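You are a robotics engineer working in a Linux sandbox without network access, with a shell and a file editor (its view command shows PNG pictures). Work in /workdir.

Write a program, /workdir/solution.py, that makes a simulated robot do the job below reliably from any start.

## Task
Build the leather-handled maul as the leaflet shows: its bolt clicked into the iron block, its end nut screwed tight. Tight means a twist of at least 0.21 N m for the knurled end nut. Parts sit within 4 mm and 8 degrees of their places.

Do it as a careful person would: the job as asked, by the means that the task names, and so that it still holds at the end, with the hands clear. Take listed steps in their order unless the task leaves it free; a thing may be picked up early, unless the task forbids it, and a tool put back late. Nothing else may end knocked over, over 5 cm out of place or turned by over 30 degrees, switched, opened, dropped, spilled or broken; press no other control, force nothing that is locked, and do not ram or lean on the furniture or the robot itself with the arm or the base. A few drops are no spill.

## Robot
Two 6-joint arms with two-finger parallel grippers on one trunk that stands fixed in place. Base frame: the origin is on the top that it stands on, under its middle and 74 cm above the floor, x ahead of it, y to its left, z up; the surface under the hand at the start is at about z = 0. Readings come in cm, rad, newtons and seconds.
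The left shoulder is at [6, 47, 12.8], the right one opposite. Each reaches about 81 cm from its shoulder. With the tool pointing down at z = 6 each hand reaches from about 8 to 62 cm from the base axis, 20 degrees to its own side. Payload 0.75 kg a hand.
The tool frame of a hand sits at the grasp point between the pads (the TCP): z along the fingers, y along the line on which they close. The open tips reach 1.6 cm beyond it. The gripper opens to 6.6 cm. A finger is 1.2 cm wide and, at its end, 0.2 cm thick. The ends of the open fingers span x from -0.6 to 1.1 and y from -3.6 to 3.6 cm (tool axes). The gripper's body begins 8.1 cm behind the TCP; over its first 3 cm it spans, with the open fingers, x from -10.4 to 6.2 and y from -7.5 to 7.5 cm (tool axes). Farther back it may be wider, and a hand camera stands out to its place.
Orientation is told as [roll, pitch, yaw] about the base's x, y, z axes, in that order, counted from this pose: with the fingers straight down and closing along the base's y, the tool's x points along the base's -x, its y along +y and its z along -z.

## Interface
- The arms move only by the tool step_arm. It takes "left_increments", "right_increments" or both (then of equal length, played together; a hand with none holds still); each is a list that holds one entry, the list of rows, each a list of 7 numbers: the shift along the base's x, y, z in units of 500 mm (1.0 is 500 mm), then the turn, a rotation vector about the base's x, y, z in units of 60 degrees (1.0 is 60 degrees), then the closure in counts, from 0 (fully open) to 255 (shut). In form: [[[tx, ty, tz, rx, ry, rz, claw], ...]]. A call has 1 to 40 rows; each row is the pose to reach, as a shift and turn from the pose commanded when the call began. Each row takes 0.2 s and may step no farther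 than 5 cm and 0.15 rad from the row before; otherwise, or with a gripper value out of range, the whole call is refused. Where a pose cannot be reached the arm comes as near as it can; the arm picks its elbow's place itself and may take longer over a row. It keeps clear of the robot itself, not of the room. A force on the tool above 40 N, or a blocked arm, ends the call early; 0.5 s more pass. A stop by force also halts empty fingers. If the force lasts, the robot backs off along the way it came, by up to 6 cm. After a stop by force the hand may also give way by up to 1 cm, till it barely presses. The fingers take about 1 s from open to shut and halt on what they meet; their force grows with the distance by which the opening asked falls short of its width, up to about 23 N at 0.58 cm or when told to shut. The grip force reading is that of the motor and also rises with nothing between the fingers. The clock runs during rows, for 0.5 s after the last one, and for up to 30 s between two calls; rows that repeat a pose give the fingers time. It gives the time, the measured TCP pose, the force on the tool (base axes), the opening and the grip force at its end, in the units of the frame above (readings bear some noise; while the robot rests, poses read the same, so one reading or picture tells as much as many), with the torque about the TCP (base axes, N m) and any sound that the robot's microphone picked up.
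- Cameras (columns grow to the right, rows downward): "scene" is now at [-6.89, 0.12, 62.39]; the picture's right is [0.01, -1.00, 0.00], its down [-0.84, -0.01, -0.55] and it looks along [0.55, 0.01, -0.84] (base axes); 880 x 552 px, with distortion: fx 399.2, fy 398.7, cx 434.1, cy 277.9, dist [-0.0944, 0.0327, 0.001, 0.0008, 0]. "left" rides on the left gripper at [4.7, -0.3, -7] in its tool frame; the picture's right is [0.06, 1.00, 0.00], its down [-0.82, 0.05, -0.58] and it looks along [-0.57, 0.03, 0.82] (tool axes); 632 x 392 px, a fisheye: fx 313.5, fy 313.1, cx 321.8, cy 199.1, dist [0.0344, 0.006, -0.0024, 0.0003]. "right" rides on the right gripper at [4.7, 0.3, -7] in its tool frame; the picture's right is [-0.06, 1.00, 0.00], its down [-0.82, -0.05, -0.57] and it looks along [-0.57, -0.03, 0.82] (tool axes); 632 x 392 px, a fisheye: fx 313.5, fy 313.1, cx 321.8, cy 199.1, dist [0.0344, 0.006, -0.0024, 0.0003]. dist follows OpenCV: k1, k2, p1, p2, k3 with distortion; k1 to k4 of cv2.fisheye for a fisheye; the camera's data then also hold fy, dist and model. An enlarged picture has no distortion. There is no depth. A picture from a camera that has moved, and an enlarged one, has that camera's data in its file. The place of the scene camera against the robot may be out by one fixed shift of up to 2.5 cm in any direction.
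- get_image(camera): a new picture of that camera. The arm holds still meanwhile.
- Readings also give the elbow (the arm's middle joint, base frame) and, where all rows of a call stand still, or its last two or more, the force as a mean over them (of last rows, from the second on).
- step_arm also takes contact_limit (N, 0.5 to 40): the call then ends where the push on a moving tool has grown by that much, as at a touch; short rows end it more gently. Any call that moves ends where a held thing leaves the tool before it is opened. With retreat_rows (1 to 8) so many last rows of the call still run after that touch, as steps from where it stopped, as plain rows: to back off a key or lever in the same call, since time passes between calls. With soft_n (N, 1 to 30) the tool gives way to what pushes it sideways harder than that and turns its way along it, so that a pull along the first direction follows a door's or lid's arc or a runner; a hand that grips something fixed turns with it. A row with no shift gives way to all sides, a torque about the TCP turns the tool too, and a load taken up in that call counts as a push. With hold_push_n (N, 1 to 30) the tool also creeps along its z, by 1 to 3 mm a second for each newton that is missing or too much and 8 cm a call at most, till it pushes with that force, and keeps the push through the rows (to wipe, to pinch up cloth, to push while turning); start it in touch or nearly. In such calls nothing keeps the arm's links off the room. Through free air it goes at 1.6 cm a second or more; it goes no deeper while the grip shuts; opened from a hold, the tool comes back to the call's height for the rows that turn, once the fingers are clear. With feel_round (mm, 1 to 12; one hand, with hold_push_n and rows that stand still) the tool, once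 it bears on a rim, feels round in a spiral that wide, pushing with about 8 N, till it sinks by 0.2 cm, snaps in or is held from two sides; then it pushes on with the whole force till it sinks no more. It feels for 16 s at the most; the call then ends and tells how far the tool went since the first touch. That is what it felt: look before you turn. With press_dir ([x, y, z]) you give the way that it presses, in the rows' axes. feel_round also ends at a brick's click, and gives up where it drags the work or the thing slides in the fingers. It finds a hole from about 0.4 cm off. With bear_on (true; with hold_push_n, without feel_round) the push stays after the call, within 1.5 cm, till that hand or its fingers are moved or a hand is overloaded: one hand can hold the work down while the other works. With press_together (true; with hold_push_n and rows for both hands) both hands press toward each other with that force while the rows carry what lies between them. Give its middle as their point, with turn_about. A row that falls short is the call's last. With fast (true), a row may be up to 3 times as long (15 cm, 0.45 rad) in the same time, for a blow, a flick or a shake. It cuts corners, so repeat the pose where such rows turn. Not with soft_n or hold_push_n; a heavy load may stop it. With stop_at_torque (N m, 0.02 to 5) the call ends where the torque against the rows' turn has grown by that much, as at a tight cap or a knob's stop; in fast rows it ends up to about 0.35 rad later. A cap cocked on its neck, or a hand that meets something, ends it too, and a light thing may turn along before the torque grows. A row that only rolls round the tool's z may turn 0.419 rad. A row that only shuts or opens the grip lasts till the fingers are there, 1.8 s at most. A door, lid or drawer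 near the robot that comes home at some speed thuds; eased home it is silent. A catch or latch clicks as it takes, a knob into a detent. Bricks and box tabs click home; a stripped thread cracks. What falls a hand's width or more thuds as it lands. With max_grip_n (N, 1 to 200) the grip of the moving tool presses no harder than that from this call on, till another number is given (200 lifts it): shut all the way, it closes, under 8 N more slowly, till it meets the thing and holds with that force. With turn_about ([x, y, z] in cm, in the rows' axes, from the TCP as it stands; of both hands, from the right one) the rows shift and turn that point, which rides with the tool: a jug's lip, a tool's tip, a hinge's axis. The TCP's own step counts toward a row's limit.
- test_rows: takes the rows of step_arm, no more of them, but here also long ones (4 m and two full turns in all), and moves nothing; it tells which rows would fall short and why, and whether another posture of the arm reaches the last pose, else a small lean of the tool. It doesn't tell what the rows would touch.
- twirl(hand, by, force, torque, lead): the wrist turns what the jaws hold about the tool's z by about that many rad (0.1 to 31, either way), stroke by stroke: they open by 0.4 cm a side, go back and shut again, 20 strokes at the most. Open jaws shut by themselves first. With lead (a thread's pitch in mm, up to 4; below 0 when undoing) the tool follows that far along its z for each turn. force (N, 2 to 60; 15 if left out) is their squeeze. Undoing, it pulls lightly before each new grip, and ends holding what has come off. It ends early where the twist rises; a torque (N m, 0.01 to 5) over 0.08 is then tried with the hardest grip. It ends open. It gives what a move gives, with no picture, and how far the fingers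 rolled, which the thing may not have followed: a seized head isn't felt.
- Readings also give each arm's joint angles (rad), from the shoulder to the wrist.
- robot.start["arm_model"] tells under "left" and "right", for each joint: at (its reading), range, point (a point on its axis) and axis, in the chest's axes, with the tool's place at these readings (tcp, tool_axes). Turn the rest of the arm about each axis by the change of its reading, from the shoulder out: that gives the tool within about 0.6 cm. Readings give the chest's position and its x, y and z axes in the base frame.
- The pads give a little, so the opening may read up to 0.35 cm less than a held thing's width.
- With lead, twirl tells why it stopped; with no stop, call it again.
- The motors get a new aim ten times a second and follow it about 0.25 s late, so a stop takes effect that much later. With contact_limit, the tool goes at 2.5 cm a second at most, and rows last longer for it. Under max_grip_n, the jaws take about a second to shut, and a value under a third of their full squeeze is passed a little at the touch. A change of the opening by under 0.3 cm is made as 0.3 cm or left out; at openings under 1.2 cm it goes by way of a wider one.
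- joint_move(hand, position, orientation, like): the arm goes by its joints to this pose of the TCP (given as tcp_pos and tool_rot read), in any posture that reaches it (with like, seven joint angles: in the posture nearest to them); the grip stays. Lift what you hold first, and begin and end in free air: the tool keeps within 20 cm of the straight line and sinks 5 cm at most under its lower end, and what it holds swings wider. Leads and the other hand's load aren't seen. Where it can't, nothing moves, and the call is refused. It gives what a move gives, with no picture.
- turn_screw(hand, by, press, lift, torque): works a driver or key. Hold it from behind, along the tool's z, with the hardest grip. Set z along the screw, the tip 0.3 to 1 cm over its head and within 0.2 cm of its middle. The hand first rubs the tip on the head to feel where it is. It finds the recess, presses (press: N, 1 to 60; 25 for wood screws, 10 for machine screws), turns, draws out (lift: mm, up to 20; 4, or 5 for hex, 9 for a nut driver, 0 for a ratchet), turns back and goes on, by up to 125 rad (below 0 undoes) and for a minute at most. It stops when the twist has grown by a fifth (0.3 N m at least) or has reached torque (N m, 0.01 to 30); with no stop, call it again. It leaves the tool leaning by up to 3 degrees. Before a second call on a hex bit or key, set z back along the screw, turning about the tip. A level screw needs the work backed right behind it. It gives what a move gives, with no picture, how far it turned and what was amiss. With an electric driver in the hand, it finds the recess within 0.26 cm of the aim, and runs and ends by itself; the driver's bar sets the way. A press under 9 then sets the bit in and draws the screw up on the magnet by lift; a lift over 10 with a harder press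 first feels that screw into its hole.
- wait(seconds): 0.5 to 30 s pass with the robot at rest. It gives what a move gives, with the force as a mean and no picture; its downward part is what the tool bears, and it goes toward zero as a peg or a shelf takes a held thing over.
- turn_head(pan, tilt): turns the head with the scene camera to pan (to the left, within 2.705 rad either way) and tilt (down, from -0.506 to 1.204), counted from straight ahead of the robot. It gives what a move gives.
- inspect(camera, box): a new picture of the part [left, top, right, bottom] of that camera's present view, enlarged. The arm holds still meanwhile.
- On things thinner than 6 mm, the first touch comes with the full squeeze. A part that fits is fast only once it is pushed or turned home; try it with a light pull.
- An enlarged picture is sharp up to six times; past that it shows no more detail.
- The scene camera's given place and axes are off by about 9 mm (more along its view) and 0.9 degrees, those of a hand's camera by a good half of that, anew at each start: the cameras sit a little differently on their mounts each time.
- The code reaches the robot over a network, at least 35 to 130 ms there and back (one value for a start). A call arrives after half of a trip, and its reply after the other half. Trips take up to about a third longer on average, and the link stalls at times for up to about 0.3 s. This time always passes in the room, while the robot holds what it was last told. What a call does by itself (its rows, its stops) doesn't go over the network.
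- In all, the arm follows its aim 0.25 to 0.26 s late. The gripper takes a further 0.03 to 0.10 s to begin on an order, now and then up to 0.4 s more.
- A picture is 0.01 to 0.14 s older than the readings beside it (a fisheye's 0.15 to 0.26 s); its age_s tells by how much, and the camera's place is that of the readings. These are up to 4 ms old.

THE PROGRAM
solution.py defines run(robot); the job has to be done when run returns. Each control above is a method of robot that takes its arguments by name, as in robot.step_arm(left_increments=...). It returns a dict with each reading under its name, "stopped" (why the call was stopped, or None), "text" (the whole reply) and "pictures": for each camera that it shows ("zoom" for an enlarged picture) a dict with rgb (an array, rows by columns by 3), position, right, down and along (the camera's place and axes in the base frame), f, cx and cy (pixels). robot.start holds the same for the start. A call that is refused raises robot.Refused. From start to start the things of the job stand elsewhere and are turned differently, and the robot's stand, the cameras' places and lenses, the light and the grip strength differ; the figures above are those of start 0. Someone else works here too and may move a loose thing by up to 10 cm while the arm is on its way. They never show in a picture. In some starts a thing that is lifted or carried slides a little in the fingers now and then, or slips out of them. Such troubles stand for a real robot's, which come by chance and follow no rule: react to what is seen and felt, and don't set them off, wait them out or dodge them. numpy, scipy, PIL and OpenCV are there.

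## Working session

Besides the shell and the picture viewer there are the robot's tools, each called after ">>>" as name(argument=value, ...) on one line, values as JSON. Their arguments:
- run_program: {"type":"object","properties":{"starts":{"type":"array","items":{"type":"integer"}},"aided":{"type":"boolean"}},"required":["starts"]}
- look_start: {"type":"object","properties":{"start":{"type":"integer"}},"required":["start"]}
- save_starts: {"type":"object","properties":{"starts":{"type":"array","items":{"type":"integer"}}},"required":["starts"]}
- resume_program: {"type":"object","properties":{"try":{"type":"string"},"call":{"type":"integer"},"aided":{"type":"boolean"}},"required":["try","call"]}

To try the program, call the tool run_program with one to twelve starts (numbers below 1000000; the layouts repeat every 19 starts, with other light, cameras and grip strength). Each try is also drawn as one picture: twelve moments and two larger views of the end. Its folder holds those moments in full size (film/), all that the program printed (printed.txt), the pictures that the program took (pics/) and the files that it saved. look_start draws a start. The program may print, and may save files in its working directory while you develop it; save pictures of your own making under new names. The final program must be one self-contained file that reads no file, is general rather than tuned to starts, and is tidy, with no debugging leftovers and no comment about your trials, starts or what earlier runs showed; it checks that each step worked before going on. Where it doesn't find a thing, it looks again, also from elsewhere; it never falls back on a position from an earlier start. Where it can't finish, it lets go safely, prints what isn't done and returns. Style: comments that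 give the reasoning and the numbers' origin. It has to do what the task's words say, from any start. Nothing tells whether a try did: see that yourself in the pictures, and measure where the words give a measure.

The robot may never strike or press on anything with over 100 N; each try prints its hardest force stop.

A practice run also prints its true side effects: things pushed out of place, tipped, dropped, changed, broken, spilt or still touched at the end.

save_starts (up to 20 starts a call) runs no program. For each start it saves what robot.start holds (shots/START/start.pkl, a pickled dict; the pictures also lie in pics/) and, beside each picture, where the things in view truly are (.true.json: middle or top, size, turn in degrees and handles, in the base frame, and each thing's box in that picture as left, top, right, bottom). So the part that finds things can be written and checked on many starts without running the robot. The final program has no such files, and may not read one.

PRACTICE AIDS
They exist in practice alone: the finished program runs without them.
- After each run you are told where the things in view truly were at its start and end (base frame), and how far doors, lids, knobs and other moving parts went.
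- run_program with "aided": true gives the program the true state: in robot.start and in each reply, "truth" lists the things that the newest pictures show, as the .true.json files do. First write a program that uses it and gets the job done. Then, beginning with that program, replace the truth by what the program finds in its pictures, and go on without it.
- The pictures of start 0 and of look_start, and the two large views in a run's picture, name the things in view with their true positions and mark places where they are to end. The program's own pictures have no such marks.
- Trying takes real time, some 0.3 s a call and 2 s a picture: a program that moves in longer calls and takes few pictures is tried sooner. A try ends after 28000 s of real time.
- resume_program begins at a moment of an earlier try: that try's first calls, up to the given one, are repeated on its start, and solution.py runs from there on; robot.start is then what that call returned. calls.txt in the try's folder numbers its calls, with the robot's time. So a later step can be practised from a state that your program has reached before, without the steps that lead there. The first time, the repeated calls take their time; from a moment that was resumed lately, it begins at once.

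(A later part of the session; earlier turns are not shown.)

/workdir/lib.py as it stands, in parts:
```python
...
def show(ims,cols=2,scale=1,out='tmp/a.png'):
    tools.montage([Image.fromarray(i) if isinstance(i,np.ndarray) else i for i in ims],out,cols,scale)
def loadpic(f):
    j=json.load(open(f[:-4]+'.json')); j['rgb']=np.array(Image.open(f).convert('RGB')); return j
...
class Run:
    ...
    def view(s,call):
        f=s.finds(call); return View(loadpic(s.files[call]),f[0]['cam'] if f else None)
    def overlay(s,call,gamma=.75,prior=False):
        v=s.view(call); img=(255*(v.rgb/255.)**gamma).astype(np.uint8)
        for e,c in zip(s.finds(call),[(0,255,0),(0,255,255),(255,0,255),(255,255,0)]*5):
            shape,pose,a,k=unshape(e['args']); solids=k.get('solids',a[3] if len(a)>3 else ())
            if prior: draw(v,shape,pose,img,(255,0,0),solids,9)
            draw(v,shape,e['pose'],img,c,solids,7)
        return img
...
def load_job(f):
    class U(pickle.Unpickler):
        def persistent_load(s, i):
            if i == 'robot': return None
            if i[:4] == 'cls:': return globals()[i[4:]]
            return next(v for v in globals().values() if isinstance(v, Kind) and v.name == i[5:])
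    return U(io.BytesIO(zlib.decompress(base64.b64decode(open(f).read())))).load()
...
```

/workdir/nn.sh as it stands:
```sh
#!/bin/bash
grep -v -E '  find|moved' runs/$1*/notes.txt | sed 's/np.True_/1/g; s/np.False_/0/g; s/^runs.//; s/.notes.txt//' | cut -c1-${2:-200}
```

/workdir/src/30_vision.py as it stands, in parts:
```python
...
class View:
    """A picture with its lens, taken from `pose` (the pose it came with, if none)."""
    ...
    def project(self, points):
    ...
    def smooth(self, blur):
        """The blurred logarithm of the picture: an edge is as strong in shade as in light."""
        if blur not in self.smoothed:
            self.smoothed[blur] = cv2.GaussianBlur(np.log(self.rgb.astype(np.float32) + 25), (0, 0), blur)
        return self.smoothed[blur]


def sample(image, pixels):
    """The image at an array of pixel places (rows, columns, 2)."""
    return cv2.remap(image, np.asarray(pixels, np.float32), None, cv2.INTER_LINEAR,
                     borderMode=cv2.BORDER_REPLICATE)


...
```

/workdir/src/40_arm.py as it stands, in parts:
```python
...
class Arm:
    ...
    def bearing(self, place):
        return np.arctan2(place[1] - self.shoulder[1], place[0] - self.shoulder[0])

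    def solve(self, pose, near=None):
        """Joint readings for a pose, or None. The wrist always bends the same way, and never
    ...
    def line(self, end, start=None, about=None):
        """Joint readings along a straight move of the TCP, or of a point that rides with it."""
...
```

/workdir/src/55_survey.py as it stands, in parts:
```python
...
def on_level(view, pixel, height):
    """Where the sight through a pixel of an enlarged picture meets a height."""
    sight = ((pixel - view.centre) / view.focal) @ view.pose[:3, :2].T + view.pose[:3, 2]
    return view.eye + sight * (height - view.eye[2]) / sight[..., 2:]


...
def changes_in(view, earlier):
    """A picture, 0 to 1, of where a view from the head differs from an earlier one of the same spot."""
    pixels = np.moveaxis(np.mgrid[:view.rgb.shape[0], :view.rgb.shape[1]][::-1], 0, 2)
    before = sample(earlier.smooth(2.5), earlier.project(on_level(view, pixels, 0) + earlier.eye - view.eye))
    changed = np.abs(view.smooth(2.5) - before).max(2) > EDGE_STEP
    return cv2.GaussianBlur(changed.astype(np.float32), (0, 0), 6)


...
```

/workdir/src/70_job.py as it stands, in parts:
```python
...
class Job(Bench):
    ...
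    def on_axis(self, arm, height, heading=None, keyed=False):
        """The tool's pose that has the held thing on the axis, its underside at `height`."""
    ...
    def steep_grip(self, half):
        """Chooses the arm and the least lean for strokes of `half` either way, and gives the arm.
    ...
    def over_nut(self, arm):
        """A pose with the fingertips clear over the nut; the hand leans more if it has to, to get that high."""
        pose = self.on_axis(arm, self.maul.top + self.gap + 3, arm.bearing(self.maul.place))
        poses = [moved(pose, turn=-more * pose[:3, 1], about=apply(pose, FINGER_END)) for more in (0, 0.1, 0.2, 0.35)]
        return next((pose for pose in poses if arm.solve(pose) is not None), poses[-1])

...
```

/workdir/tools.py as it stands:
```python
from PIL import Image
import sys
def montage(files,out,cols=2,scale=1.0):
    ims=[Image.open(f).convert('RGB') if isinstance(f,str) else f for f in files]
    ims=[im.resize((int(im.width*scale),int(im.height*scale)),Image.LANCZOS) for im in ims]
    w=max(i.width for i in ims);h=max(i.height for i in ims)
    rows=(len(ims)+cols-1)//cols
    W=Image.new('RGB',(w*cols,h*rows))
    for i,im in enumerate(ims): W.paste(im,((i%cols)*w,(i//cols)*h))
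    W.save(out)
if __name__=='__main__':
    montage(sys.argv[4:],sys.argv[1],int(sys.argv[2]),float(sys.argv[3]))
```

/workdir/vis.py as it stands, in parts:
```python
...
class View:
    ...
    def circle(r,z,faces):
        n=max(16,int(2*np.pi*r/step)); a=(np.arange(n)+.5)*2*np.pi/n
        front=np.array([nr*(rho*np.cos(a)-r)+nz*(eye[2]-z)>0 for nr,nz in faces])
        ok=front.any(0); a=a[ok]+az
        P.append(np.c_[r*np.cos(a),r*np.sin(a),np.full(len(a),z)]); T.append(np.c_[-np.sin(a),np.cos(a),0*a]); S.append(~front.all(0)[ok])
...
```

```bash
cd /workdir && ./nn.sh 026_start50 200 | sed -n '/left10/,/left09/p' | head -90
```

```text
[122] CHECKPOINT left10 robot t 204.8 real 491.56
[122] plan left nylon head 0.66 30.73 55.0
[124] see nylon head 0.67 [ 0.79  0.75 -0.01] z -0.01 lean 0.13
[126] see nylon head 0.58 [ 0.01 -0.05  0.08] z 0.07 lean 0.35
[127] miss [-0.01 -0.05  0.06]
[128] took nylon head [332.  55.] gap 5.51 squeeze 26.5
[131] in hand 0.72 1 [-0.02 -0.01  0.07] [ 0.1  -0.09 -0.1 ]
[133] sight [0.76 0.25 0.69 0.59] rel [-1.44  0.27  2.43] lean [-0.2 -0. ] yaw -20.8 hand [2.69 0.04 2.46] post [26.19 -6.4  22.65]
[136] sight [0.74 0.   0.69 0.48] rel [-0.22  0.04  0.11] lean [-0.3 -0.6] yaw -20.9 hand [2.69 0.05 2.46] post [26.21 -6.28 22.6 ]
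[139] sight [0.72 0.19 0.69 0.56] rel [-0.15  0.06  0.44] lean [-0.4  0. ] yaw -20.8 hand [2.69 0.06 2.46] post [26.35 -6.12 22.61]
[142] sight [0.73 0.   0.7  0.56] rel [-0.15  0.15  0.41] lean [ 0.3 -0.1] yaw -20.9 hand [2.69 0.04 2.47] post [26.34 -6.11 22.61]
[145] sight [0.74 0.   0.71 0.56] rel [ 0.02 -0.06  0.74] lean [0.2 0.3] yaw -21.0 hand [2.69 0.06 2.46] post [26.33 -6.13 22.66]
[148] sight [0.74 0.21 0.8  0.53] rel [-0.7  -0.21  0.16] lean [1.1 1.1] yaw -21.1 hand [2.69 0.05 2.45] post [26.6  -5.57 22.55]
[148] BLOCKED
[151] sight [0.78 0.23 0.79 0.59] rel [-0.17 -0.14  0.68] lean [0.7 0.8] yaw -21.5 hand [2.69 0.05 2.45] post [26.33 -6.06 22.47]
[154] sight [0.68 0.23 0.68 0.55] rel [ 0.12 -0.03  0.51] lean [ 0.2 -0.1] yaw -21.1 hand [2.69 0.06 2.47] post [26.35 -6.09 22.65]
[157] sight [0.7  0.2  0.69 0.58] rel [ 0.1  -0.12  0.56] lean [-0.3  0.3] yaw -21.0 hand [2.69 0.06 2.45] post [26.34 -6.08 22.56]
[160] sight [0.73 0.   0.67 0.55] rel [-0.1   0.02  0.49] lean [-0.1 -0.2] yaw -21.1 hand [2.69 0.05 2.45] post [26.37 -6.04 22.61]
[163] sight [0.77 0.   0.8  0.53] rel [-0.25 -0.12  0.03] lean [1.4 0.9] yaw -21.0 hand [2.69 0.05 2.46] post [26.29 -6.12 22.66]
[163] BLOCKED
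[166] sight [0.75 0.   0.79 0.53] rel [-0.2  -0.12  0.03] lean [1.3 1.1] yaw -21.0 hand [2.69 0.04 2.46] post [26.34 -6.14 22.69]
[166] BLOCKED
[169] sight [0.76 0.   0.8  0.52] rel [-0.19 -0.12  0.03] lean [1.5 1.1] yaw -20.9 hand [2.69 0.04 2.46] post [26.3  -6.15 22.64]
[169] BLOCKED
[172] sight [0.74 0.   0.8  0.54] rel [-0.15 -0.11  0.02] lean [1.5 0.9] yaw -20.8 hand [2.68 0.04 2.45] post [26.33 -6.14 22.61]
[172] BLOCKED
[175] sight [0.76 0.18 0.64 0.58] rel [-0.13 -0.18  1.04] lean [1.5 1.3] yaw -20.8 hand [2.68 0.04 2.46] post [26.34 -6.12 22.56]
[178] sight [0.73 0.   0.7  0.55] rel [-0.13 -0.01  0.52] lean [-0.3  0.2] yaw -21.1 hand [2.68 0.05 2.45] post [26.35 -6.02 22.6 ]
[181] sight [0.73 0.   0.68 0.57] rel [0.01 0.07 0.39] lean [-0.1 -0.1] yaw -21.2 hand [2.68 0.04 2.45] post [26.29 -6.08 22.64]
[184] sight [0.74 0.15 0.8  0.54] rel [-0.06 -0.18  0.03] lean [1.3 1.1] yaw -21.1 hand [2.68 0.04 2.45] post [26.35 -6.16 22.69]
[184] BLOCKED
[187] sight [0.73 0.   0.8  0.54] rel [-0.68 -0.11  0.13] lean [1.6 0.9] yaw -20.8 hand [2.68 0.04 2.45] post [26.56 -5.59 22.53]
[187] BLOCKED
[190] sight [0.79 0.23 0.61 0.57] rel [-0.11 -0.14  0.81] lean [1.7 1. ] yaw -20.7 hand [2.68 0.04 2.45] post [26.34 -6.09 22.53]
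[193] sight [0.72 0.   0.67 0.56] rel [ 0.   -0.    0.43] lean [-0.3 -0.3] yaw -20.6 hand [2.68 0.05 2.46] post [26.34 -6.05 22.63]
[196] sight [0.77 0.   0.81 0.54] rel [-0.13 -0.15  0.03] lean [1.2 1. ] yaw -20.8 hand [2.68 0.04 2.45] post [26.36 -6.15 22.63]
[196] BLOCKED
[199] sight [0.76 0.   0.79 0.52] rel [-0.14 -0.15  0.02] lean [1.7 0.8] yaw -20.8 hand [2.68 0.04 2.45] post [26.3  -6.15 22.55]
[199] BLOCKED
[202] sight [0.73 0.   0.8  0.52] rel [-0.14 -0.12  0.03] lean [1.5 1. ] yaw -20.6 hand [2.68 0.04 2.46] post [26.33 -6.15 22.64]
[202] BLOCKED
[205] sight [0.74 0.   0.8  0.53] rel [-0.73 -0.05  0.14] lean [1.5 1.1] yaw -20.6 hand [2.68 0.04 2.46] post [26.56 -5.56 22.43]
[205] BLOCKED
[208] sight [0.79 0.33 0.62 0.58] rel [-0.19 -0.07  0.73] lean [1.2 1. ] yaw -20.8 hand [2.68 0.04 2.46] post [26.3  -6.05 22.57]
[211] sight [0.74 0.   0.72 0.58] rel [-0.01 -0.03  0.48] lean [0.2 0. ] yaw -20.8 hand [2.68 0.05 2.45] post [26.33 -6.05 22.58]
[214] sight [0.77 0.   0.79 0.52] rel [-0.12 -0.17  0.03] lean [1.3 1.1] yaw -20.7 hand [2.68 0.04 2.46] post [26.35 -6.12 22.69]
[214] BLOCKED
[217] sight [0.77 0.   0.8  0.53] rel [-0.75 -0.13  0.14] lean [1.5 1.3] yaw -20.6 hand [2.68 0.03 2.46] post [26.56 -5.55 22.51]
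[217] BLOCKED
[218] TROUBLE the nylon head does not go on 
[225] survey [('end n', 0.78, [24.6, -43.8, 0.4]), ('ferru', 0.73, [20.0, 9.6, 0.4]), ('red r', 0.69, [30.1, -30.5, 0.4]), ('end p', 0.69, [20.0, 17.1, 0.4]), ('pomme', 0.69, [20.7, -37.3, 0.4]), ('bl
[227] see iron block 0.7 [-0.06 -0.05 -0.03] z 0.01 lean 0.38
[229] see iron block 0.65 [-0.    0.03 -0.05] z -0.04 lean 0.1
[232] in hand 0.71 1 [-0.01  0.   -0.01] [ 0.07  0.29 -0.15]
[234] sight [0.75 0.49 0.7  0.61] rel [-0.1   0.08  2.1 ] lean [0.  0.1] yaw -23.9 hand [2.67 0.03 2.44] post [25.53 -7.7  22.64]
[237] sight [0.76 0.49 0.66 0.58] rel [-0.06  0.06  0.27] lean [0.2 0.1] yaw -23.6 hand [2.67 0.04 2.5 ] post [25.66 -7.7  22.68]
[240] sight [0.75 0.95 0.68 0.65] rel [-0.05  0.02 -1.36] lean [-0.6 -0.4] yaw -23.7 hand [2.67 0.05 2.5 ] post [25.71 -7.66 22.91]
[243] sight [0.79 0.82 0.78 0.82] rel [-0.08 -0.13  0.77] lean [ 0.  -0.2] yaw -23.9 hand [2.68 0.03 2.46] post [25.65 -7.61  9.96]
[246] sight [0.66 0.86 0.74 0.74] rel [-0.   -0.03  0.46] lean [ 0.1 -0.2] yaw -23.7 hand [2.68 0.04 2.45] post [25.58 -7.63 10.07]
[249] sight [0.66 0.87 0.71 0.74] rel [ 0.03 -0.05 -0.84] lean [-0.1  0.3] yaw -23.6 hand [2.68 0.04 2.45] post [25.57 -7.62  9.96]
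[250] lowered -0.02 5.51
[253] seat nylon head 0.76 [-0.01 -0.03  0.11] []
[253] CHECKPOINT left09 robot t 356.8 real 984.31
```

```bash
cd /workdir && grep -n -E "^\[(12[89]|13[0-6]|23[2-7])\]" runs/026_start50/notes.txt | cut -c1-200; ./nn.sh 026_start50 200 | grep -E "sight" | head -12; cat > tmp/v.py <<'EOF'
import sys; sys.path.insert(0,'/workdir')
from lib import *
R=Run(sys.argv[1]); show([R.overlay(int(c),prior=True) for c in sys.argv[2].split(',')],int(sys.argv[3]) if len(sys.argv)>3 else 2,float(sys.argv[4]) if len(sys.argv)>4 else 0.6)
EOF
python3 tmp/v.py 026_start50 132,133,233,234
```

```text
197:[128] took nylon head [332.  55.] gap 5.51 squeeze 26.5
198:[129]     moved l miss [ 0.01 -1.2   2.57 -1.61  0.56  7.73] way [ 0. -1. -1.  1.  1. -1.] [-0.01  0.07 -0.02] F [ 0.  -0.4 -5.5]
199:[130]     moved l miss [ 0.55  0.37  1.82  9.1   4.15 -3.55] way [ 1.  1.  1. -1. -1.  1.] [-0.11  0.05 -0.23] F [-0.7  0.   1.8]
200:[131]   find 131 sup 0.72 d [-0.02 -0.01  0.07] [ 0.1 -0.1 -0.1] t 0.56
201:[131] in hand 0.72 1 [-0.02 -0.01  0.07] [ 0.1  -0.09 -0.1 ]
202:[132]   find 132 sup 0.76 d [0.   0.   0.01] [-0.1 -0.2  0. ] t 0.58
203:[132]   find 132 sup 0.25 d [-0.37 -0.34  0.3 ] [-0. -0. -0.] t 0.12
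204:[133]   find 133 sup 0.69 d [-0.27 -0.47  0.12] [ 0.2 -0.3 -0. ] t 0.18
205:[133]   find 133 sup 0.59 d [ 0.52  1.14 -0.27] [-0.1  0.4  0. ] t 0.16
206:[133] sight [0.76 0.25 0.69 0.59] rel [-1.44  0.27  2.43] lean [-0.2 -0. ] yaw -20.8 hand [2.69 0.04 2.46] post [26.19 -6.4  22.65]
207:[134]     moved l miss [ 0.5   8.46 -4.19  9.93  4.96 -6.56] way [-1. -1.  1. -1. -1.  1.] [-0.07 -0.11 -0.44] F [ 1.6 -9.  -0.2]
208:[135]   find 135 sup 0.74 d [-0.  0.  0.] [-0.1  0.1  0. ] t 0.18
209:[135]   find 135 sup 0.0 d [0.02 0.02 0.  ] [ 0. -0.  0.] t 0.02
210:[136]   find 136 sup 0.69 d [-0.06 -0.19  0.07] [ 0.2 -0.1 -0. ] t 0.1
211:[136]   find 136 sup 0.48 d [0.01 0.02 0.01] [0.1 0.2 0. ] t 0.09
212:[136] sight [0.74 0.   0.69 0.48] rel [-0.22  0.04  0.11] lean [-0.3 -0.6] yaw -20.9 hand [2.69 0.05 2.46] post [26.21 -6.28 22.6 ]
402:[232]   find 232 sup 0.71 d [-0.01  0.   -0.01] [ 0.1  0.3 -0.1] t 0.51
403:[232] in hand 0.71 1 [-0.01  0.   -0.01] [ 0.07  0.29 -0.15]
404:[233]   find 233 sup 0.75 d [0.   0.   0.01] [-0.1 -0.2  0. ] t 0.58
405:[233]   find 233 sup 0.49 d [-0.21  0.07  0.06] [ 0.3 -0.1 -0. ] t 0.21
406:[234]   find 234 sup 0.7 d [ 0.17 -0.06  0.02] [ 0.1 -0.2 -0. ] t 0.21
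407:[234]   find 234 sup 0.61 d [ 0.82  1.49 -0.06] [-0.1  0.4  0. ] t 0.11
408:[234] sight [0.75 0.49 0.7  0.61] rel [-0.1   0.08  2.1 ] lean [0.  0.1] yaw -23.9 hand [2.67 0.03 2.44] post [25.53 -7.7  22.64]
409:[235]     moved l miss [  1.1   -0.05   7.28 -10.34  -4.45  15.38] way [-1.  0.  1. -1. -1.  1.] [ 0.01  0.01 -0.16] F [ 0.8 -0.9  2.1]
410:[236]   find 236 sup 0.76 d [ 0.01 -0.   -0.01] [-0.  0.  0.] t 0.23
411:[236]   find 236 sup 0.49 d [ 0.23 -0.08  0.  ] [-0. -0. -0.] t 0.03
412:[237]   find 237 sup 0.66 d [-0.34 -0.53 -0.06] [ 0.3  0.  -0. ] t 0.1
413:[237]   find 237 sup 0.58 d [ 0.5   1.06 -0.02] [ 0.4  0.2 -0. ] t 0.08
414:[237] sight [0.76 0.49 0.66 0.58] rel [-0.06  0.06  0.27] lean [0.2 0.1] yaw -23.6 hand [2.67 0.04 2.5 ] post [25.66 -7.7  22.68]
[59] sight [0.74 0.89 0.77 0.77] rel [0.01 0.22 1.71] lean [-0.3  0.6] yaw 1.6 hand [2.78 0.04 2.65] post [25.86 -7.68  3.47]
[62] sight [0.75 0.82 0.75 0.73] rel [0.06 0.05 0.43] lean [-0.1 -0.1] yaw 0.6 hand [2.78 0.04 2.66] post [25.79 -7.68  3.51]
[65] sight [0.43 0.81 0.53 0.72] rel [-0.01  0.03 -0.85] lean [0.1 0.1] yaw 0.2 hand [2.77 0.04 2.66] post [25.83 -7.68  3.54]
[82] sight [0.77 0.56 0.69 0.58] rel [0.16 0.17 2.02] lean [-0.2  0.1] yaw 19.4 hand [1.2  0.04 1.36] post [25.61 -7.65 22.72]
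[85] sight [0.77 0.54 0.74 0.5 ] rel [-0.03  0.17  0.11] lean [-0.2 -0.5] yaw 19.4 hand [1.17 0.04 1.48] post [25.81 -7.74 22.86]
[88] sight [0.78 0.5  0.73 0.44] rel [-0.13  0.02  0.66] lean [-0.2  0.1] yaw 19.4 hand [1.14 0.05 1.52] post [25.88 -7.76 22.79]
[91] sight [0.78 0.52 0.72 0.45] rel [-0.06 -0.06  0.15] lean [ 0.1 -0.4] yaw 19.3 hand [1.14 0.05 1.52] post [25.83 -7.74 22.83]
[94] sight [0.76 0.67 0.7  0.59] rel [ 0.04  0.04 -0.91] lean [ 0.3 -0.3] yaw 19.5 hand [1.15 0.05 1.45] post [25.78 -7.74 22.9 ]
[112] sight [0.76 0.66 0.57 0.59] rel [-0.02  0.05  2.19] lean [-0.2 -0.4] yaw -21.3 hand [2.71 0.05 2.56] post [25.61 -7.75 22.63]
[115] sight [0.75 0.66 0.6  0.51] rel [0.06 0.06 0.52] lean [ 0.  -0.5] yaw -20.9 hand [2.76 0.03 2.28] post [25.4 -7.6 22.8]
[118] sight [0.76 0.45 0.58 0.61] rel [-0.02  0.1  -1.49] lean [-0.2 -0.3] yaw -21.2 hand [2.72 0.04 2.44] post [25.55 -7.7  23.05]
[133] sight [0.76 0.25 0.69 0.59] rel [-1.44  0.27  2.43] lean [-0.2 -0. ] yaw -20.8 hand [2.69 0.04 2.46] post [26.19 -6.4  22.65]
```

View /workdir/tmp/a.png

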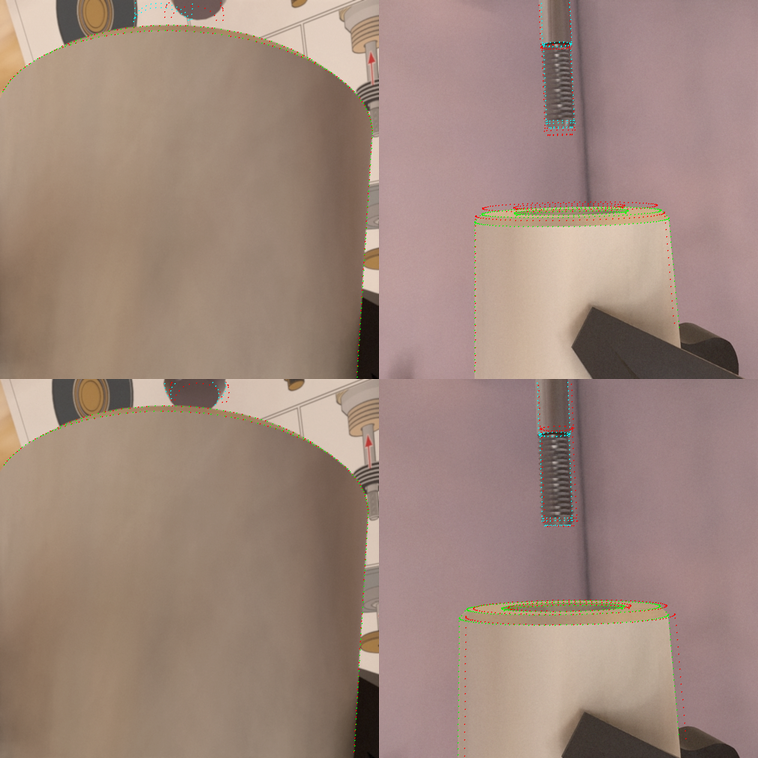

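```bash
cd /workdir && ./nn.sh 026_start60 170 | sed -n '/left10/,/left09/p' | grep -E "sight|TROUBLE|put back|took" | awk 'NR<8 || NR%12==0 || /TROUBLE|took/' | head -40; ./nn.sh 026_start60 170 | sed -n '/left11/,/left10/p' | grep sight; for s in 51 52 53 55 56 57 58 59 61; do ./nn.sh 026_start$s 170 | sed -n '/left10/,/left09/p' | grep -E "sight" | head -2 | cut -c1-75; done
```

```text
[146] took nylon head [336.  55.] gap 5.49 squeeze 30.3
[151] sight [0.73 0.   0.72 0.62] rel [-1.2  -0.22  1.12] lean [0.  0.3] yaw -1.7 hand [3.95 0.04 3.25] post [25.35  5.77 22.73]
[154] sight [0.75 0.   0.51 0.62] rel [-0.18 -0.15  0.34] lean [-0.  -0.1] yaw -1.7 hand [3.95 0.04 3.26] post [25.38  5.97 22.71]
[157] sight [0.71 0.   0.55 0.58] rel [-0.04 -0.03  0.44] lean [ 0.2 -0. ] yaw -1.3 hand [3.95 0.04 3.26] post [25.43  6.07 22.7 ]
[160] sight [0.73 0.   0.58 0.56] rel [ 0.13 -0.17 -0.04] lean [0.6 0.7] yaw -0.9 hand [3.96 0.04 3.23] post [25.41  5.99 22.69]
[163] sight [0.71 0.   0.56 0.55] rel [ 0.09 -0.26 -0.04] lean [0.7 0.9] yaw -0.7 hand [3.98 0.04 3.19] post [25.43  6.   22.63]
[166] sight [0.72 0.   0.62 0.57] rel [ 0.07 -0.26 -0.04] lean [0.9 1.4] yaw -0.4 hand [3.98 0.04 3.21] post [25.44  6.   22.68]
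[181] sight [0.71 0.   0.6  0.56] rel [-0.05 -0.33 -0.03] lean [0.9 1.4] yaw -0.4 hand [4.   0.04 3.15] post [25.38  6.02 22.71]
[217] sight [0.73 0.   0.56 0.6 ] rel [-0.04  0.05  0.37] lean [-0.4 -0. ] yaw 0.1 hand [4.03 0.02 3.1 ] post [25.42  6.1  22.6 ]
[253] sight [0.7  0.   0.61 0.53] rel [ 0.02 -0.12 -0.04] lean [0.7 1.4] yaw 1.4 hand [ 4.04 -0.03  3.01] post [25.37  6.   22.65]
[257] TROUBLE the nylon head does not go on 
[304] sight [0.7  0.   0.57 0.59] rel [-0.12 -0.11  0.64] lean [-0.1  0.3] yaw -12.7 hand [ 3.97 -0.05  3.3 ] post [25.57  5.97 22.54]
[340] sight [0.69 0.   0.74 0.57] rel [-0.01 -0.25  0.  ] lean [0.7 1.7] yaw -18.9 hand [ 3.94 -0.05  3.16] post [25.45  5.94 22.62]
[376] sight [0.71 0.   0.73 0.59] rel [-0.06 -0.08  0.58] lean [0.2 1.2] yaw -22.7 hand [ 3.97 -0.08  3.33] post [25.61  5.94 22.58]
[389] TROUBLE the nylon head does not go on 
[427] sight [0.69 0.   0.63 0.58] rel [-0.12 -0.23  0.76] lean [ 0.7 -0. ] yaw 29.4 hand [ 4.01 -0.04  3.06] post [25.72  5.77 22.58]
[463] sight [0.73 0.   0.68 0.6 ] rel [-0.23 -0.28  0.84] lean [0.8 0.7] yaw 25.4 hand [ 4.01 -0.03  3.05] post [25.74  5.79 22.66]
[491] TROUBLE the nylon head does not go on 
[514] sight [0.82 0.   0.62 0.59] rel [-0.24 -0.09  0.6 ] lean [-0.4  0.1] yaw 15.8 hand [4.   0.02 3.18] post [25.75  5.76 22.7 ]
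[550] sight [0.75 0.   0.64 0.58] rel [-0.09 -0.22  0.8 ] lean [0.3 0.8] yaw 14.4 hand [4.05 0.01 3.07] post [25.73  5.79 22.61]
[586] sight [0.71 0.   0.7  0.55] rel [ 0.06 -0.29  0.02] lean [1.2 1.6] yaw 11.8 hand [ 4.05 -0.02  3.15] post [25.82  5.71 22.57]
[596] TROUBLE the nylon head does not go on 
[629] took nylon head [336.  55.] gap 5.39 squeeze 30.1
[649] sight [0.75 0.86 0.68 0.63] rel [ 0.08 -0.06 -0.84] lean [-0.3 -0.1] yaw -1.2 hand [2.65 0.04 2.25] post [24.63  4.32 10.51]
[124] sight [0.88 0.6  0.67 0.62] rel [-0.13  0.1   2.15] lean [-0.  -0.6] yaw 15.5 hand [2.62 0.04 2.33] post [24.62  4.55 22.68]
[127] sight [0.89 0.49 0.58 0.58] rel [0.22 0.13 0.25] lean [ 0.2 -0.8] yaw 15.5 hand [2.56 0.04 2.4 ] post [24.65  4.45 22.78]
[130] sight [0.88 0.5  0.56 0.59] rel [0.27 0.   0.23] lean [ 0.  -0.2] yaw 16.3 hand [2.56 0.04 2.3 ] post [24.65  4.51 22.92]
[133] sight [0.88 0.44 0.53 0.58] rel [0.11 0.02 0.54] lean [0.2 0.1] yaw 16.3 hand [2.49 0.05 2.53] post [24.86  4.35 22.82]
[136] sight [0.89 0.6  0.58 0.62] rel [-0.06  0.07 -1.08] lean [ 0.7 -2.9] yaw 16.3 hand [2.67 0.02 2.17] post [24.67  4.55 23.  ]
[150] sight [0.81 0.56 0.57 0.57] rel [ 0.19 -0.12  2.08] lean [-0.3  0.1] 
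[153] sight [0.8  0.49 0.48 0.53] rel [0.02 0.12 0.02] lean [-0.2 -0.2] yaw
[137] sight [0.83 0.56 0.7  0.58] rel [ 0.04 -0.03  2.42] lean [0.1 0.2] ya
[140] sight [0.83 0.46 0.72 0.53] rel [-0.04  0.05  0.4 ] lean [ 0.3 -0.6] 
[138] sight [0.74 0.57 0.65 0.63] rel [-0.22  0.18  2.2 ] lean [-0.1 -0.1] 
[141] sight [0.72 0.52 0.72 0.58] rel [-0.02  0.09  0.44] lean [ 0.  -0.5] 
[156] sight [0.76 0.55 0.56 0.6 ] rel [-0.1   0.21  1.97] lean [ 0.1 -0.1] 
[159] sight [0.75 0.56 0.66 0.55] rel [0.04 0.14 0.46] lean [-0.1 -0.5] yaw
[139] sight [0.78 0.9  0.64 0.61] rel [0.16 0.48 2.74] lean [0.4 0.6] yaw -
[142] sight [0.81 0.57 0.66 0.54] rel [-0.25  0.1   0.68] lean [0. 0.] yaw 
[133] sight [0.78 0.65 0.72 0.64] rel [-0.42  0.1   2.56] lean [ 0.3 -0. ] 
[136] sight [0.73 0.7  0.71 0.56] rel [-0.27  0.12  0.42] lean [ 0.3 -0.2] 
[169] sight [0.79 0.53 0.67 0.66] rel [-0.43  0.04  2.02] lean [-0.6 -0.3] 
[172] sight [0.75 0.56 0.58 0.63] rel [-0.23  0.05 -0.26] lean [ 0.2 -1.1] 
[141] sight [0.82 0.56 0.67 0.6 ] rel [0.   0.02 2.45] lean [ 0.1 -0.3] yaw
[144] sight [0.82 0.73 0.64 0.55] rel [-0.08  0.08  0.65] lean [ 0.3 -0.5] 
[131] sight [0.75 0.64 0.69 0.62] rel [0.22 0.25 2.51] lean [ 0.1 -0.1] yaw
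[134] sight [0.75 0.49 0.62 0.57] rel [0.09 0.12 0.36] lean [-0.1 -0.6] yaw
```

```bash
cd /workdir && ./nn.sh 026_start52 260 | sed -n '/left01/,$p' | grep -v -E "stroke|nut seen|iron block" | head -70
```

```text
[346] CHECKPOINT left01 robot t 576.5 real 1340.46
[346] plan right end nut 0.91 98.31 45.0
[349] see end nut 0.71 [ 0.09 -0.19  0.14] z 0.14 lean 1.25
[351] see end nut 0.57 [-0.05 -0.01  0.04] z 0.17 lean 1.69
[352] miss [-0.08  0.02  0.01]
[353] took end nut [112.  45.] gap 2.81 squeeze 30.2
[354] STOPPED stopped in row 5 (right hand): the held thing left the tool; the commanded pose is now the measured one
[355] TROUBLE the end nut slipped out of the fingers 
[362] lost end nut [(0.63, [43.8, -2.8, 2.3], 52), (0.51, [31.9, 25.1, 0.6], 5), (0.38, [34.7, 27.1, 2.2], 126)]
[362] survey [('iron ', 0.69, [32.8, -5.3, 0.0]), ('end n', 0.63, [43.0, -2.8, 1.7], 'lying')]
[368] examine end nut [(5.3, 0.68, [43.3, -3.7, 2.0], 64)] []
[370] plan right end nut inf -49.23 45.0
[372] plan left end nut 8.78 49.61 78.0
[374] see end nut 0.62 [-0.01 -0.85 -1.34] z -1.34 lean 63.34
[374] plan left end nut inf 54.07 45.0
[374] TROUBLE the end nut is out of reach 
[380] lost end nut [(0.63, [43.9, -1.8, 2.1], 52), (0.5, [31.9, 25.1, 0.6], 4), (0.34, [34.8, 27.3, 2.1], 126)]
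[380] survey [('iron ', 0.7, [32.8, -5.3, 0.0]), ('end n', 0.63, [43.2, -1.8, 1.5], 'lying')]
[386] examine end nut [(6.1, 0.73, [43.5, 0.7, 1.7], 65)] []
[387] plan left end nut 25.98 35.05 105.0
[389] see end nut 0.12 [-1.45 -0.08  0.24] z 0.24 lean 63.96
[389] TROUBLE the end nut is not where it was 
[395] lost end nut [(0.63, [43.7, -1.8, 2.3], 51), (0.49, [31.7, 25.0, 0.9], 3), (0.36, [34.7, 27.2, 2.1], 126)]
[395] survey [('iron ', 0.69, [32.8, -5.3, 0.0]), ('end n', 0.63, [43.0, -1.8, 1.7], 'lying')]
[401] examine end nut [(6.1, 0.73, [43.3, 0.4, 1.7], 65)] []
[402] plan left end nut 26.36 35.29 105.0
[404] see end nut 0.16 [-0.89 -0.69  0.31] z 0.31 lean 64.3
[404] TROUBLE the end nut is not where it was 
[410] lost end nut [(0.63, [43.9, -2.8, 2.1], 51), (0.5, [31.9, 25.1, 0.6], 5), (0.36, [34.8, 27.3, 2.1], 126)]
[410] survey [('iron ', 0.69, [32.6, -5.3, 0.0]), ('end n', 0.63, [43.2, -2.8, 1.5], 'lying')]
[416] examine end nut [(5.1, 0.68, [43.3, -3.7, 2.0], 64)] []
[418] plan right end nut inf -49.29 45.0
[420] plan left end nut inf 53.65 45.0
[420] TROUBLE no end nut can be reached 
[423] lost end nut [(0.63, [43.9, -2.8, 2.1], 51), (0.5, [31.9, 25.1, 0.6], 6), (0.37, [34.9, 26.8, 1.9], 125)]
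[423] survey [('iron ', 0.7, [32.8, -5.3, -0.0]), ('end n', 0.63, [43.2, -2.8, 1.5], 'lying')]
[429] examine end nut [(4.7, 0.66, [43.2, -7.2, 2.3], 64)] []
[431] plan right end nut 7.24 -38.9 78.0
[433] see end nut 0.61 [-1.01 -0.06  0.88] z 0.88 lean 63.35
[433] plan right end nut 7.08 -35.64 78.0
[435] see end nut 0.39 [-0.09  0.   -0.1 ] z 0.78 lean 61.07
[435] TROUBLE the end nut is not where it was 
[441] lost end nut [(0.54, [31.8, 25.1, 0.7], 5), (0.41, [34.8, 26.7, 2.0], 126), (0.38, [34.9, 17.2, 2.0], 125)]
[443] lost end nut [(0.6, [35.9, -0.4, 2.1], 90), (0.33, [34.3, -9.6, 1.9], 109), (0.2, [33.1, -0.9, 2.3], 101)]
[443] survey [('end n', 0.86, [25.1, -42.6, 0.4]), ('iron ', 0.69, [32.8, -5.3, 0.0])]
[450] examine end nut [(7.5, 0.82, [25.0, -42.8, 0.4], 0)] []
[452] plan right end nut 0.92 99.64 45.0
[454] see end nut 0.62 [0.01 0.13 0.12] z 0.12 lean 1.23
[456] see end nut 0.55 [-0.03  0.07  0.04] z 0.16 lean 2.72
[457] miss [-0.07 -0.02 -0.01]
[458] took end nut [112.  45.] gap 2.75 squeeze 30.0
[461] in hand 0.61 1 [-0.09  0.04  0.02] [ 1.17 -0.04  0.11]
[463] sight [0.63 0.67 0.54 0.68] rel [-0.17 -0.15  2.36] lean [ 0.6 -0.3] yaw -3.8 hand [1.41 0.04 1.48] post [32.26 -5.2  22.85]
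[466] sight [0.63 0.59 0.73 0.68] rel [-0.    0.2   0.72] lean [0.1 0.4] yaw -4.5 hand [1.37 0.04 1.61] post [32.27 -5.17 22.8 ]
[469] sight [0.61 0.61 0.77 0.7 ] rel [0.01 0.08 0.24] lean [0.3 0.3] yaw -5.3 hand [1.34 0.03 1.66] post [32.34 -5.17 22.73]
[472] sight [0.6  0.61 0.75 0.7 ] rel [ 0.07  0.02 -0.12] lean [-1.4 -1.4] yaw -6.0 hand [1.32 0.03 1.73] post [32.36 -5.12 22.67]
[473] nut 0.01 -0.95 [] []
[477] seat end nut 0.77 [ 0.06 -0.03  0.08] []
[477] steep right 0.0
[547] CHECKPOINT rundown robot t 1237.1 real 2947.68
[547] steep right 0.0
[635] CHECKPOINT left00 robot t 1381.1 real 3678.58
[636] END real 3682.52 robot 1384.8
```

```bash
cd /workdir && cat > tmp/v2.py <<'EOF'
import sys; sys.path.insert(0,'/workdir')
from lib import *
R=Run('026_start52'); print([c for c in R.files if 355<c<376])
ims=[]
for c in (362,368,374):
    v=R.view(c); img=v.rgb.copy()
    p=v.project(np.array([43.5,-3,2.1])).astype(int); cv2.circle(img,tuple(map(int,p)),30,(0,255,0),1); ims.append(img)
ims.append(R.view(8).rgb)
show(ims,2,.8)
EOF
python3 tmp/v2.py
```

```text
[362, 364, 366, 368, 374]
```

View /workdir/tmp/a.png

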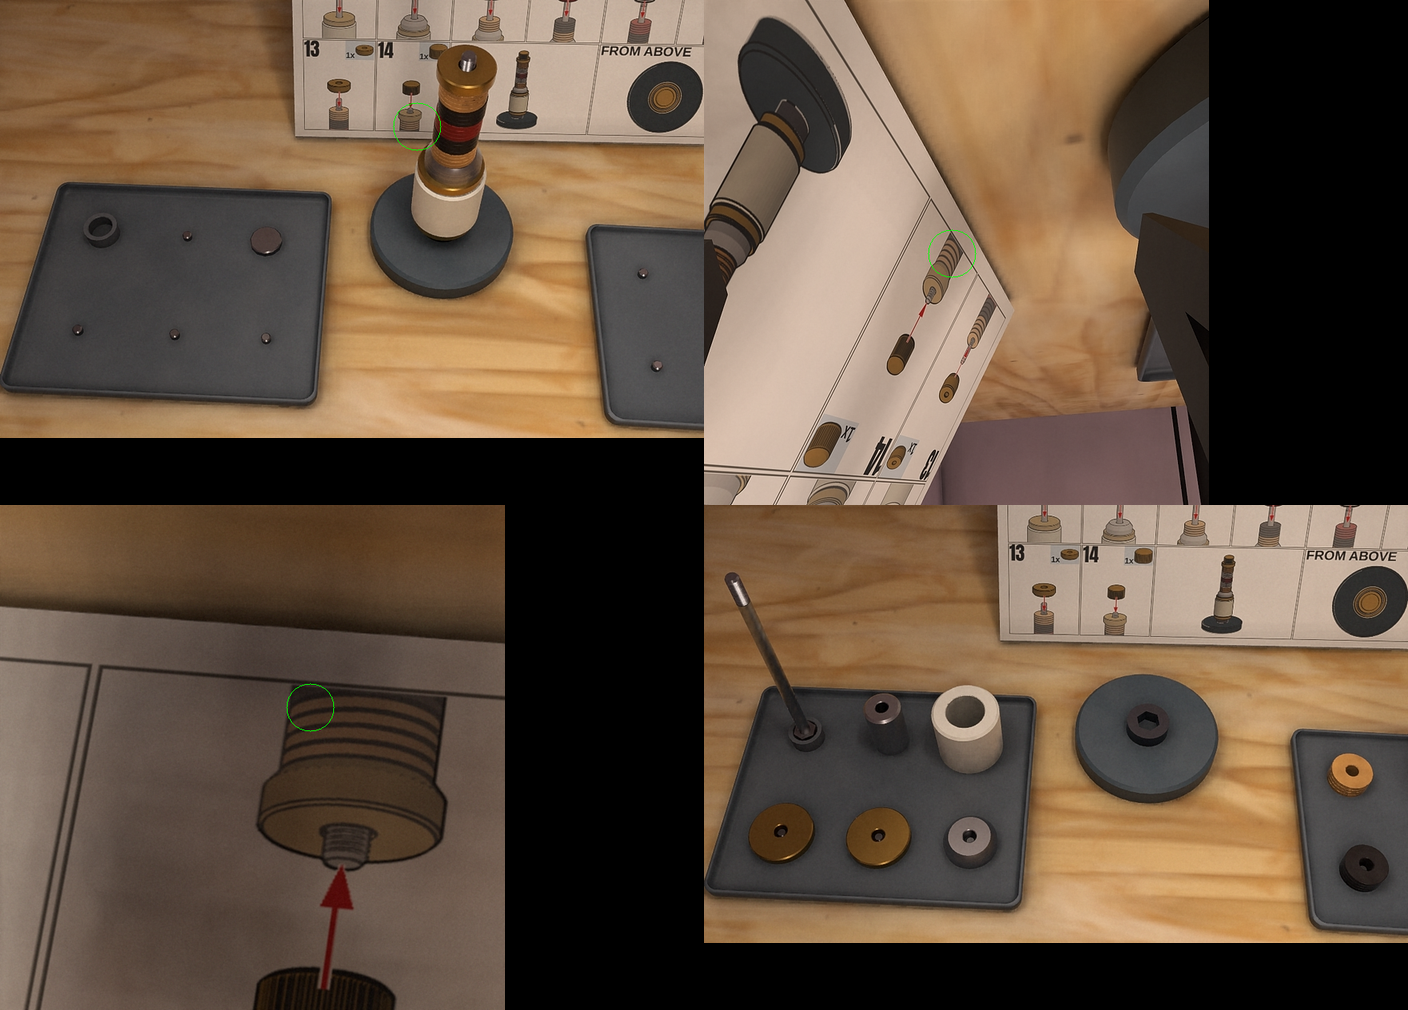

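```bash
cd /workdir && cat > tmp/v2.py <<'EOF'
import sys; sys.path.insert(0,'/workdir')
from lib import *
R=Run('026_start52')
v,e=View(loadpic(R.files[362])),View(loadpic(R.files[8]))
ch=changes_in(v,e)
pixels = np.moveaxis(np.mgrid[:v.rgb.shape[0], :v.rgb.shape[1]][::-1], 0, 2)
before = sample(e.smooth(2.5), e.project(on_level(v, pixels, 0) + e.eye - v.eye))
d=v.smooth(2.5)-before; print(np.median(d,(0,1)))
show([np.dstack([(ch*255).astype(np.uint8)]*3),np.clip(128+d*400,0,255).astype(np.uint8)],2,.7)
EOF
python3 tmp/v2.py; cat > tmp/n54.py <<'EOF'
import sys; sys.path.insert(0,'/workdir')
from lib import *
job=load_job(glob.glob('/workdir/runs/026_start54/ck_left01*')[0])
job.gap=0.7
arm=job.steep_grip(.95); print(arm.side,job.maul.place,np.degrees(arm.offsets))
p=job.over_nut(arm); q=arm.solve(p); print(p,q,arm.limits)
arm.joints=q
for h in np.arange(3,-.1,-.3):
    pose=job.on_axis(arm,job.maul.top+job.gap+h,arm.bearing(job.maul.place)); print(round(h,1),arm.solve(pose),arm.solve(pose,q))
print(arm.line(job.on_axis(arm,job.maul.top+job.gap+.3)))
EOF
python3 tmp/n54.py; grep -E "^\[35[0-3]\]" runs/026_start54/notes.txt; python3 - <<'EOF'
import pickle
L=pickle.load(open('/workdir/runs/026_start54/log.pkl','rb'))
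for e in L:
    if e['call'] in (351,352) and 'r' in e: print(e['call'],e['name'],e['r']['right_joint angles'],e['r']['right_tcp_pos'],e['r']['right_tool_rot'])
EOF
```

```text
[0. 0. 0.]
right [32.27 -3.38  0.03] [-0.34 -0.34 -0.15  2.12 -0.87 -0.22]
[[-0.51 -0.86  0.05 31.94]
 [-0.85  0.52  0.09 -2.88]
 [-0.1  -0.   -0.99 27.87]
 [ 0.    0.    0.    1.  ]] [ 1.05  0.67  0.39 -0.04  2.01  0.01] [[-3.01 -1.78  0.07 -3.01 -1.79 -3.01]
 [ 3.01  1.18  3.07  3.01  2.16  3.01]]
3.0 None None
2.7 None None
2.4 None None
2.1 None None
1.8 None None
1.5 None None
1.2 None None
0.9 None None
0.6 None None
0.3 None None
0.0 [ 1.05  0.77  0.32 -0.04  2.08  0.01] [ 1.05  0.77  0.32 -0.04  2.08  0.01]
None
[350]   find 350 sup 0.77 d [ 0.07 -0.01  0.05] [-0.5 -0.4  0. ] t 0.12
[350] seat end nut 0.77 [ 0.07 -0.01  0.05] []
[350] steep right 0.0
[351]     moved l miss [  3.7  -11.55   1.52  -1.57  -1.66  -2.3 ] way [ 1. -1. -1. -1.  1.  1.] [-0.17  0.11  0.23] F [-0.7 -0.1 -2.8]
[352]     moved r miss [-1.53 -3.21 -6.62  4.09  2.79 -3.15] way [-1.  1. -1.  1.  1. -1.] [-0.03 -0.06  0.34] F [-4.8 -8.7 -5.2]
[353]   find 353 sup 0.52 d [0.09 0.1  0.41] [ 0.  -0.6 -0. ] t 0.68
[353]   find 353 sup 0.56 d [0.1  0.15 0.2 ] [-0.2 -0.7  0. ] t 0.75
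[353]   find 353 sup 0.57 d [0.1  0.15 0.2 ] [-0.1 -0.7  0. ] t 0.82
[353] nut seen [0.52, 0.56, 0.57] gap 0.77 [0.1  0.15 0.2 ] []
[353] TROUBLE the right arm cannot reach 
351 step_arm [1.389, 0.265, 0.0, 1.253, -0.737, 1.464, 1.326] [27.47, -3.71, 27.21] [-0.047, -0.752, 0.103]
352 step_arm [1.042, 0.654, 0.0, 0.405, -0.031, 2.0, 0.01] [32.1, -3.43, 27.73] [-0.026, -0.084, 1.017]
```

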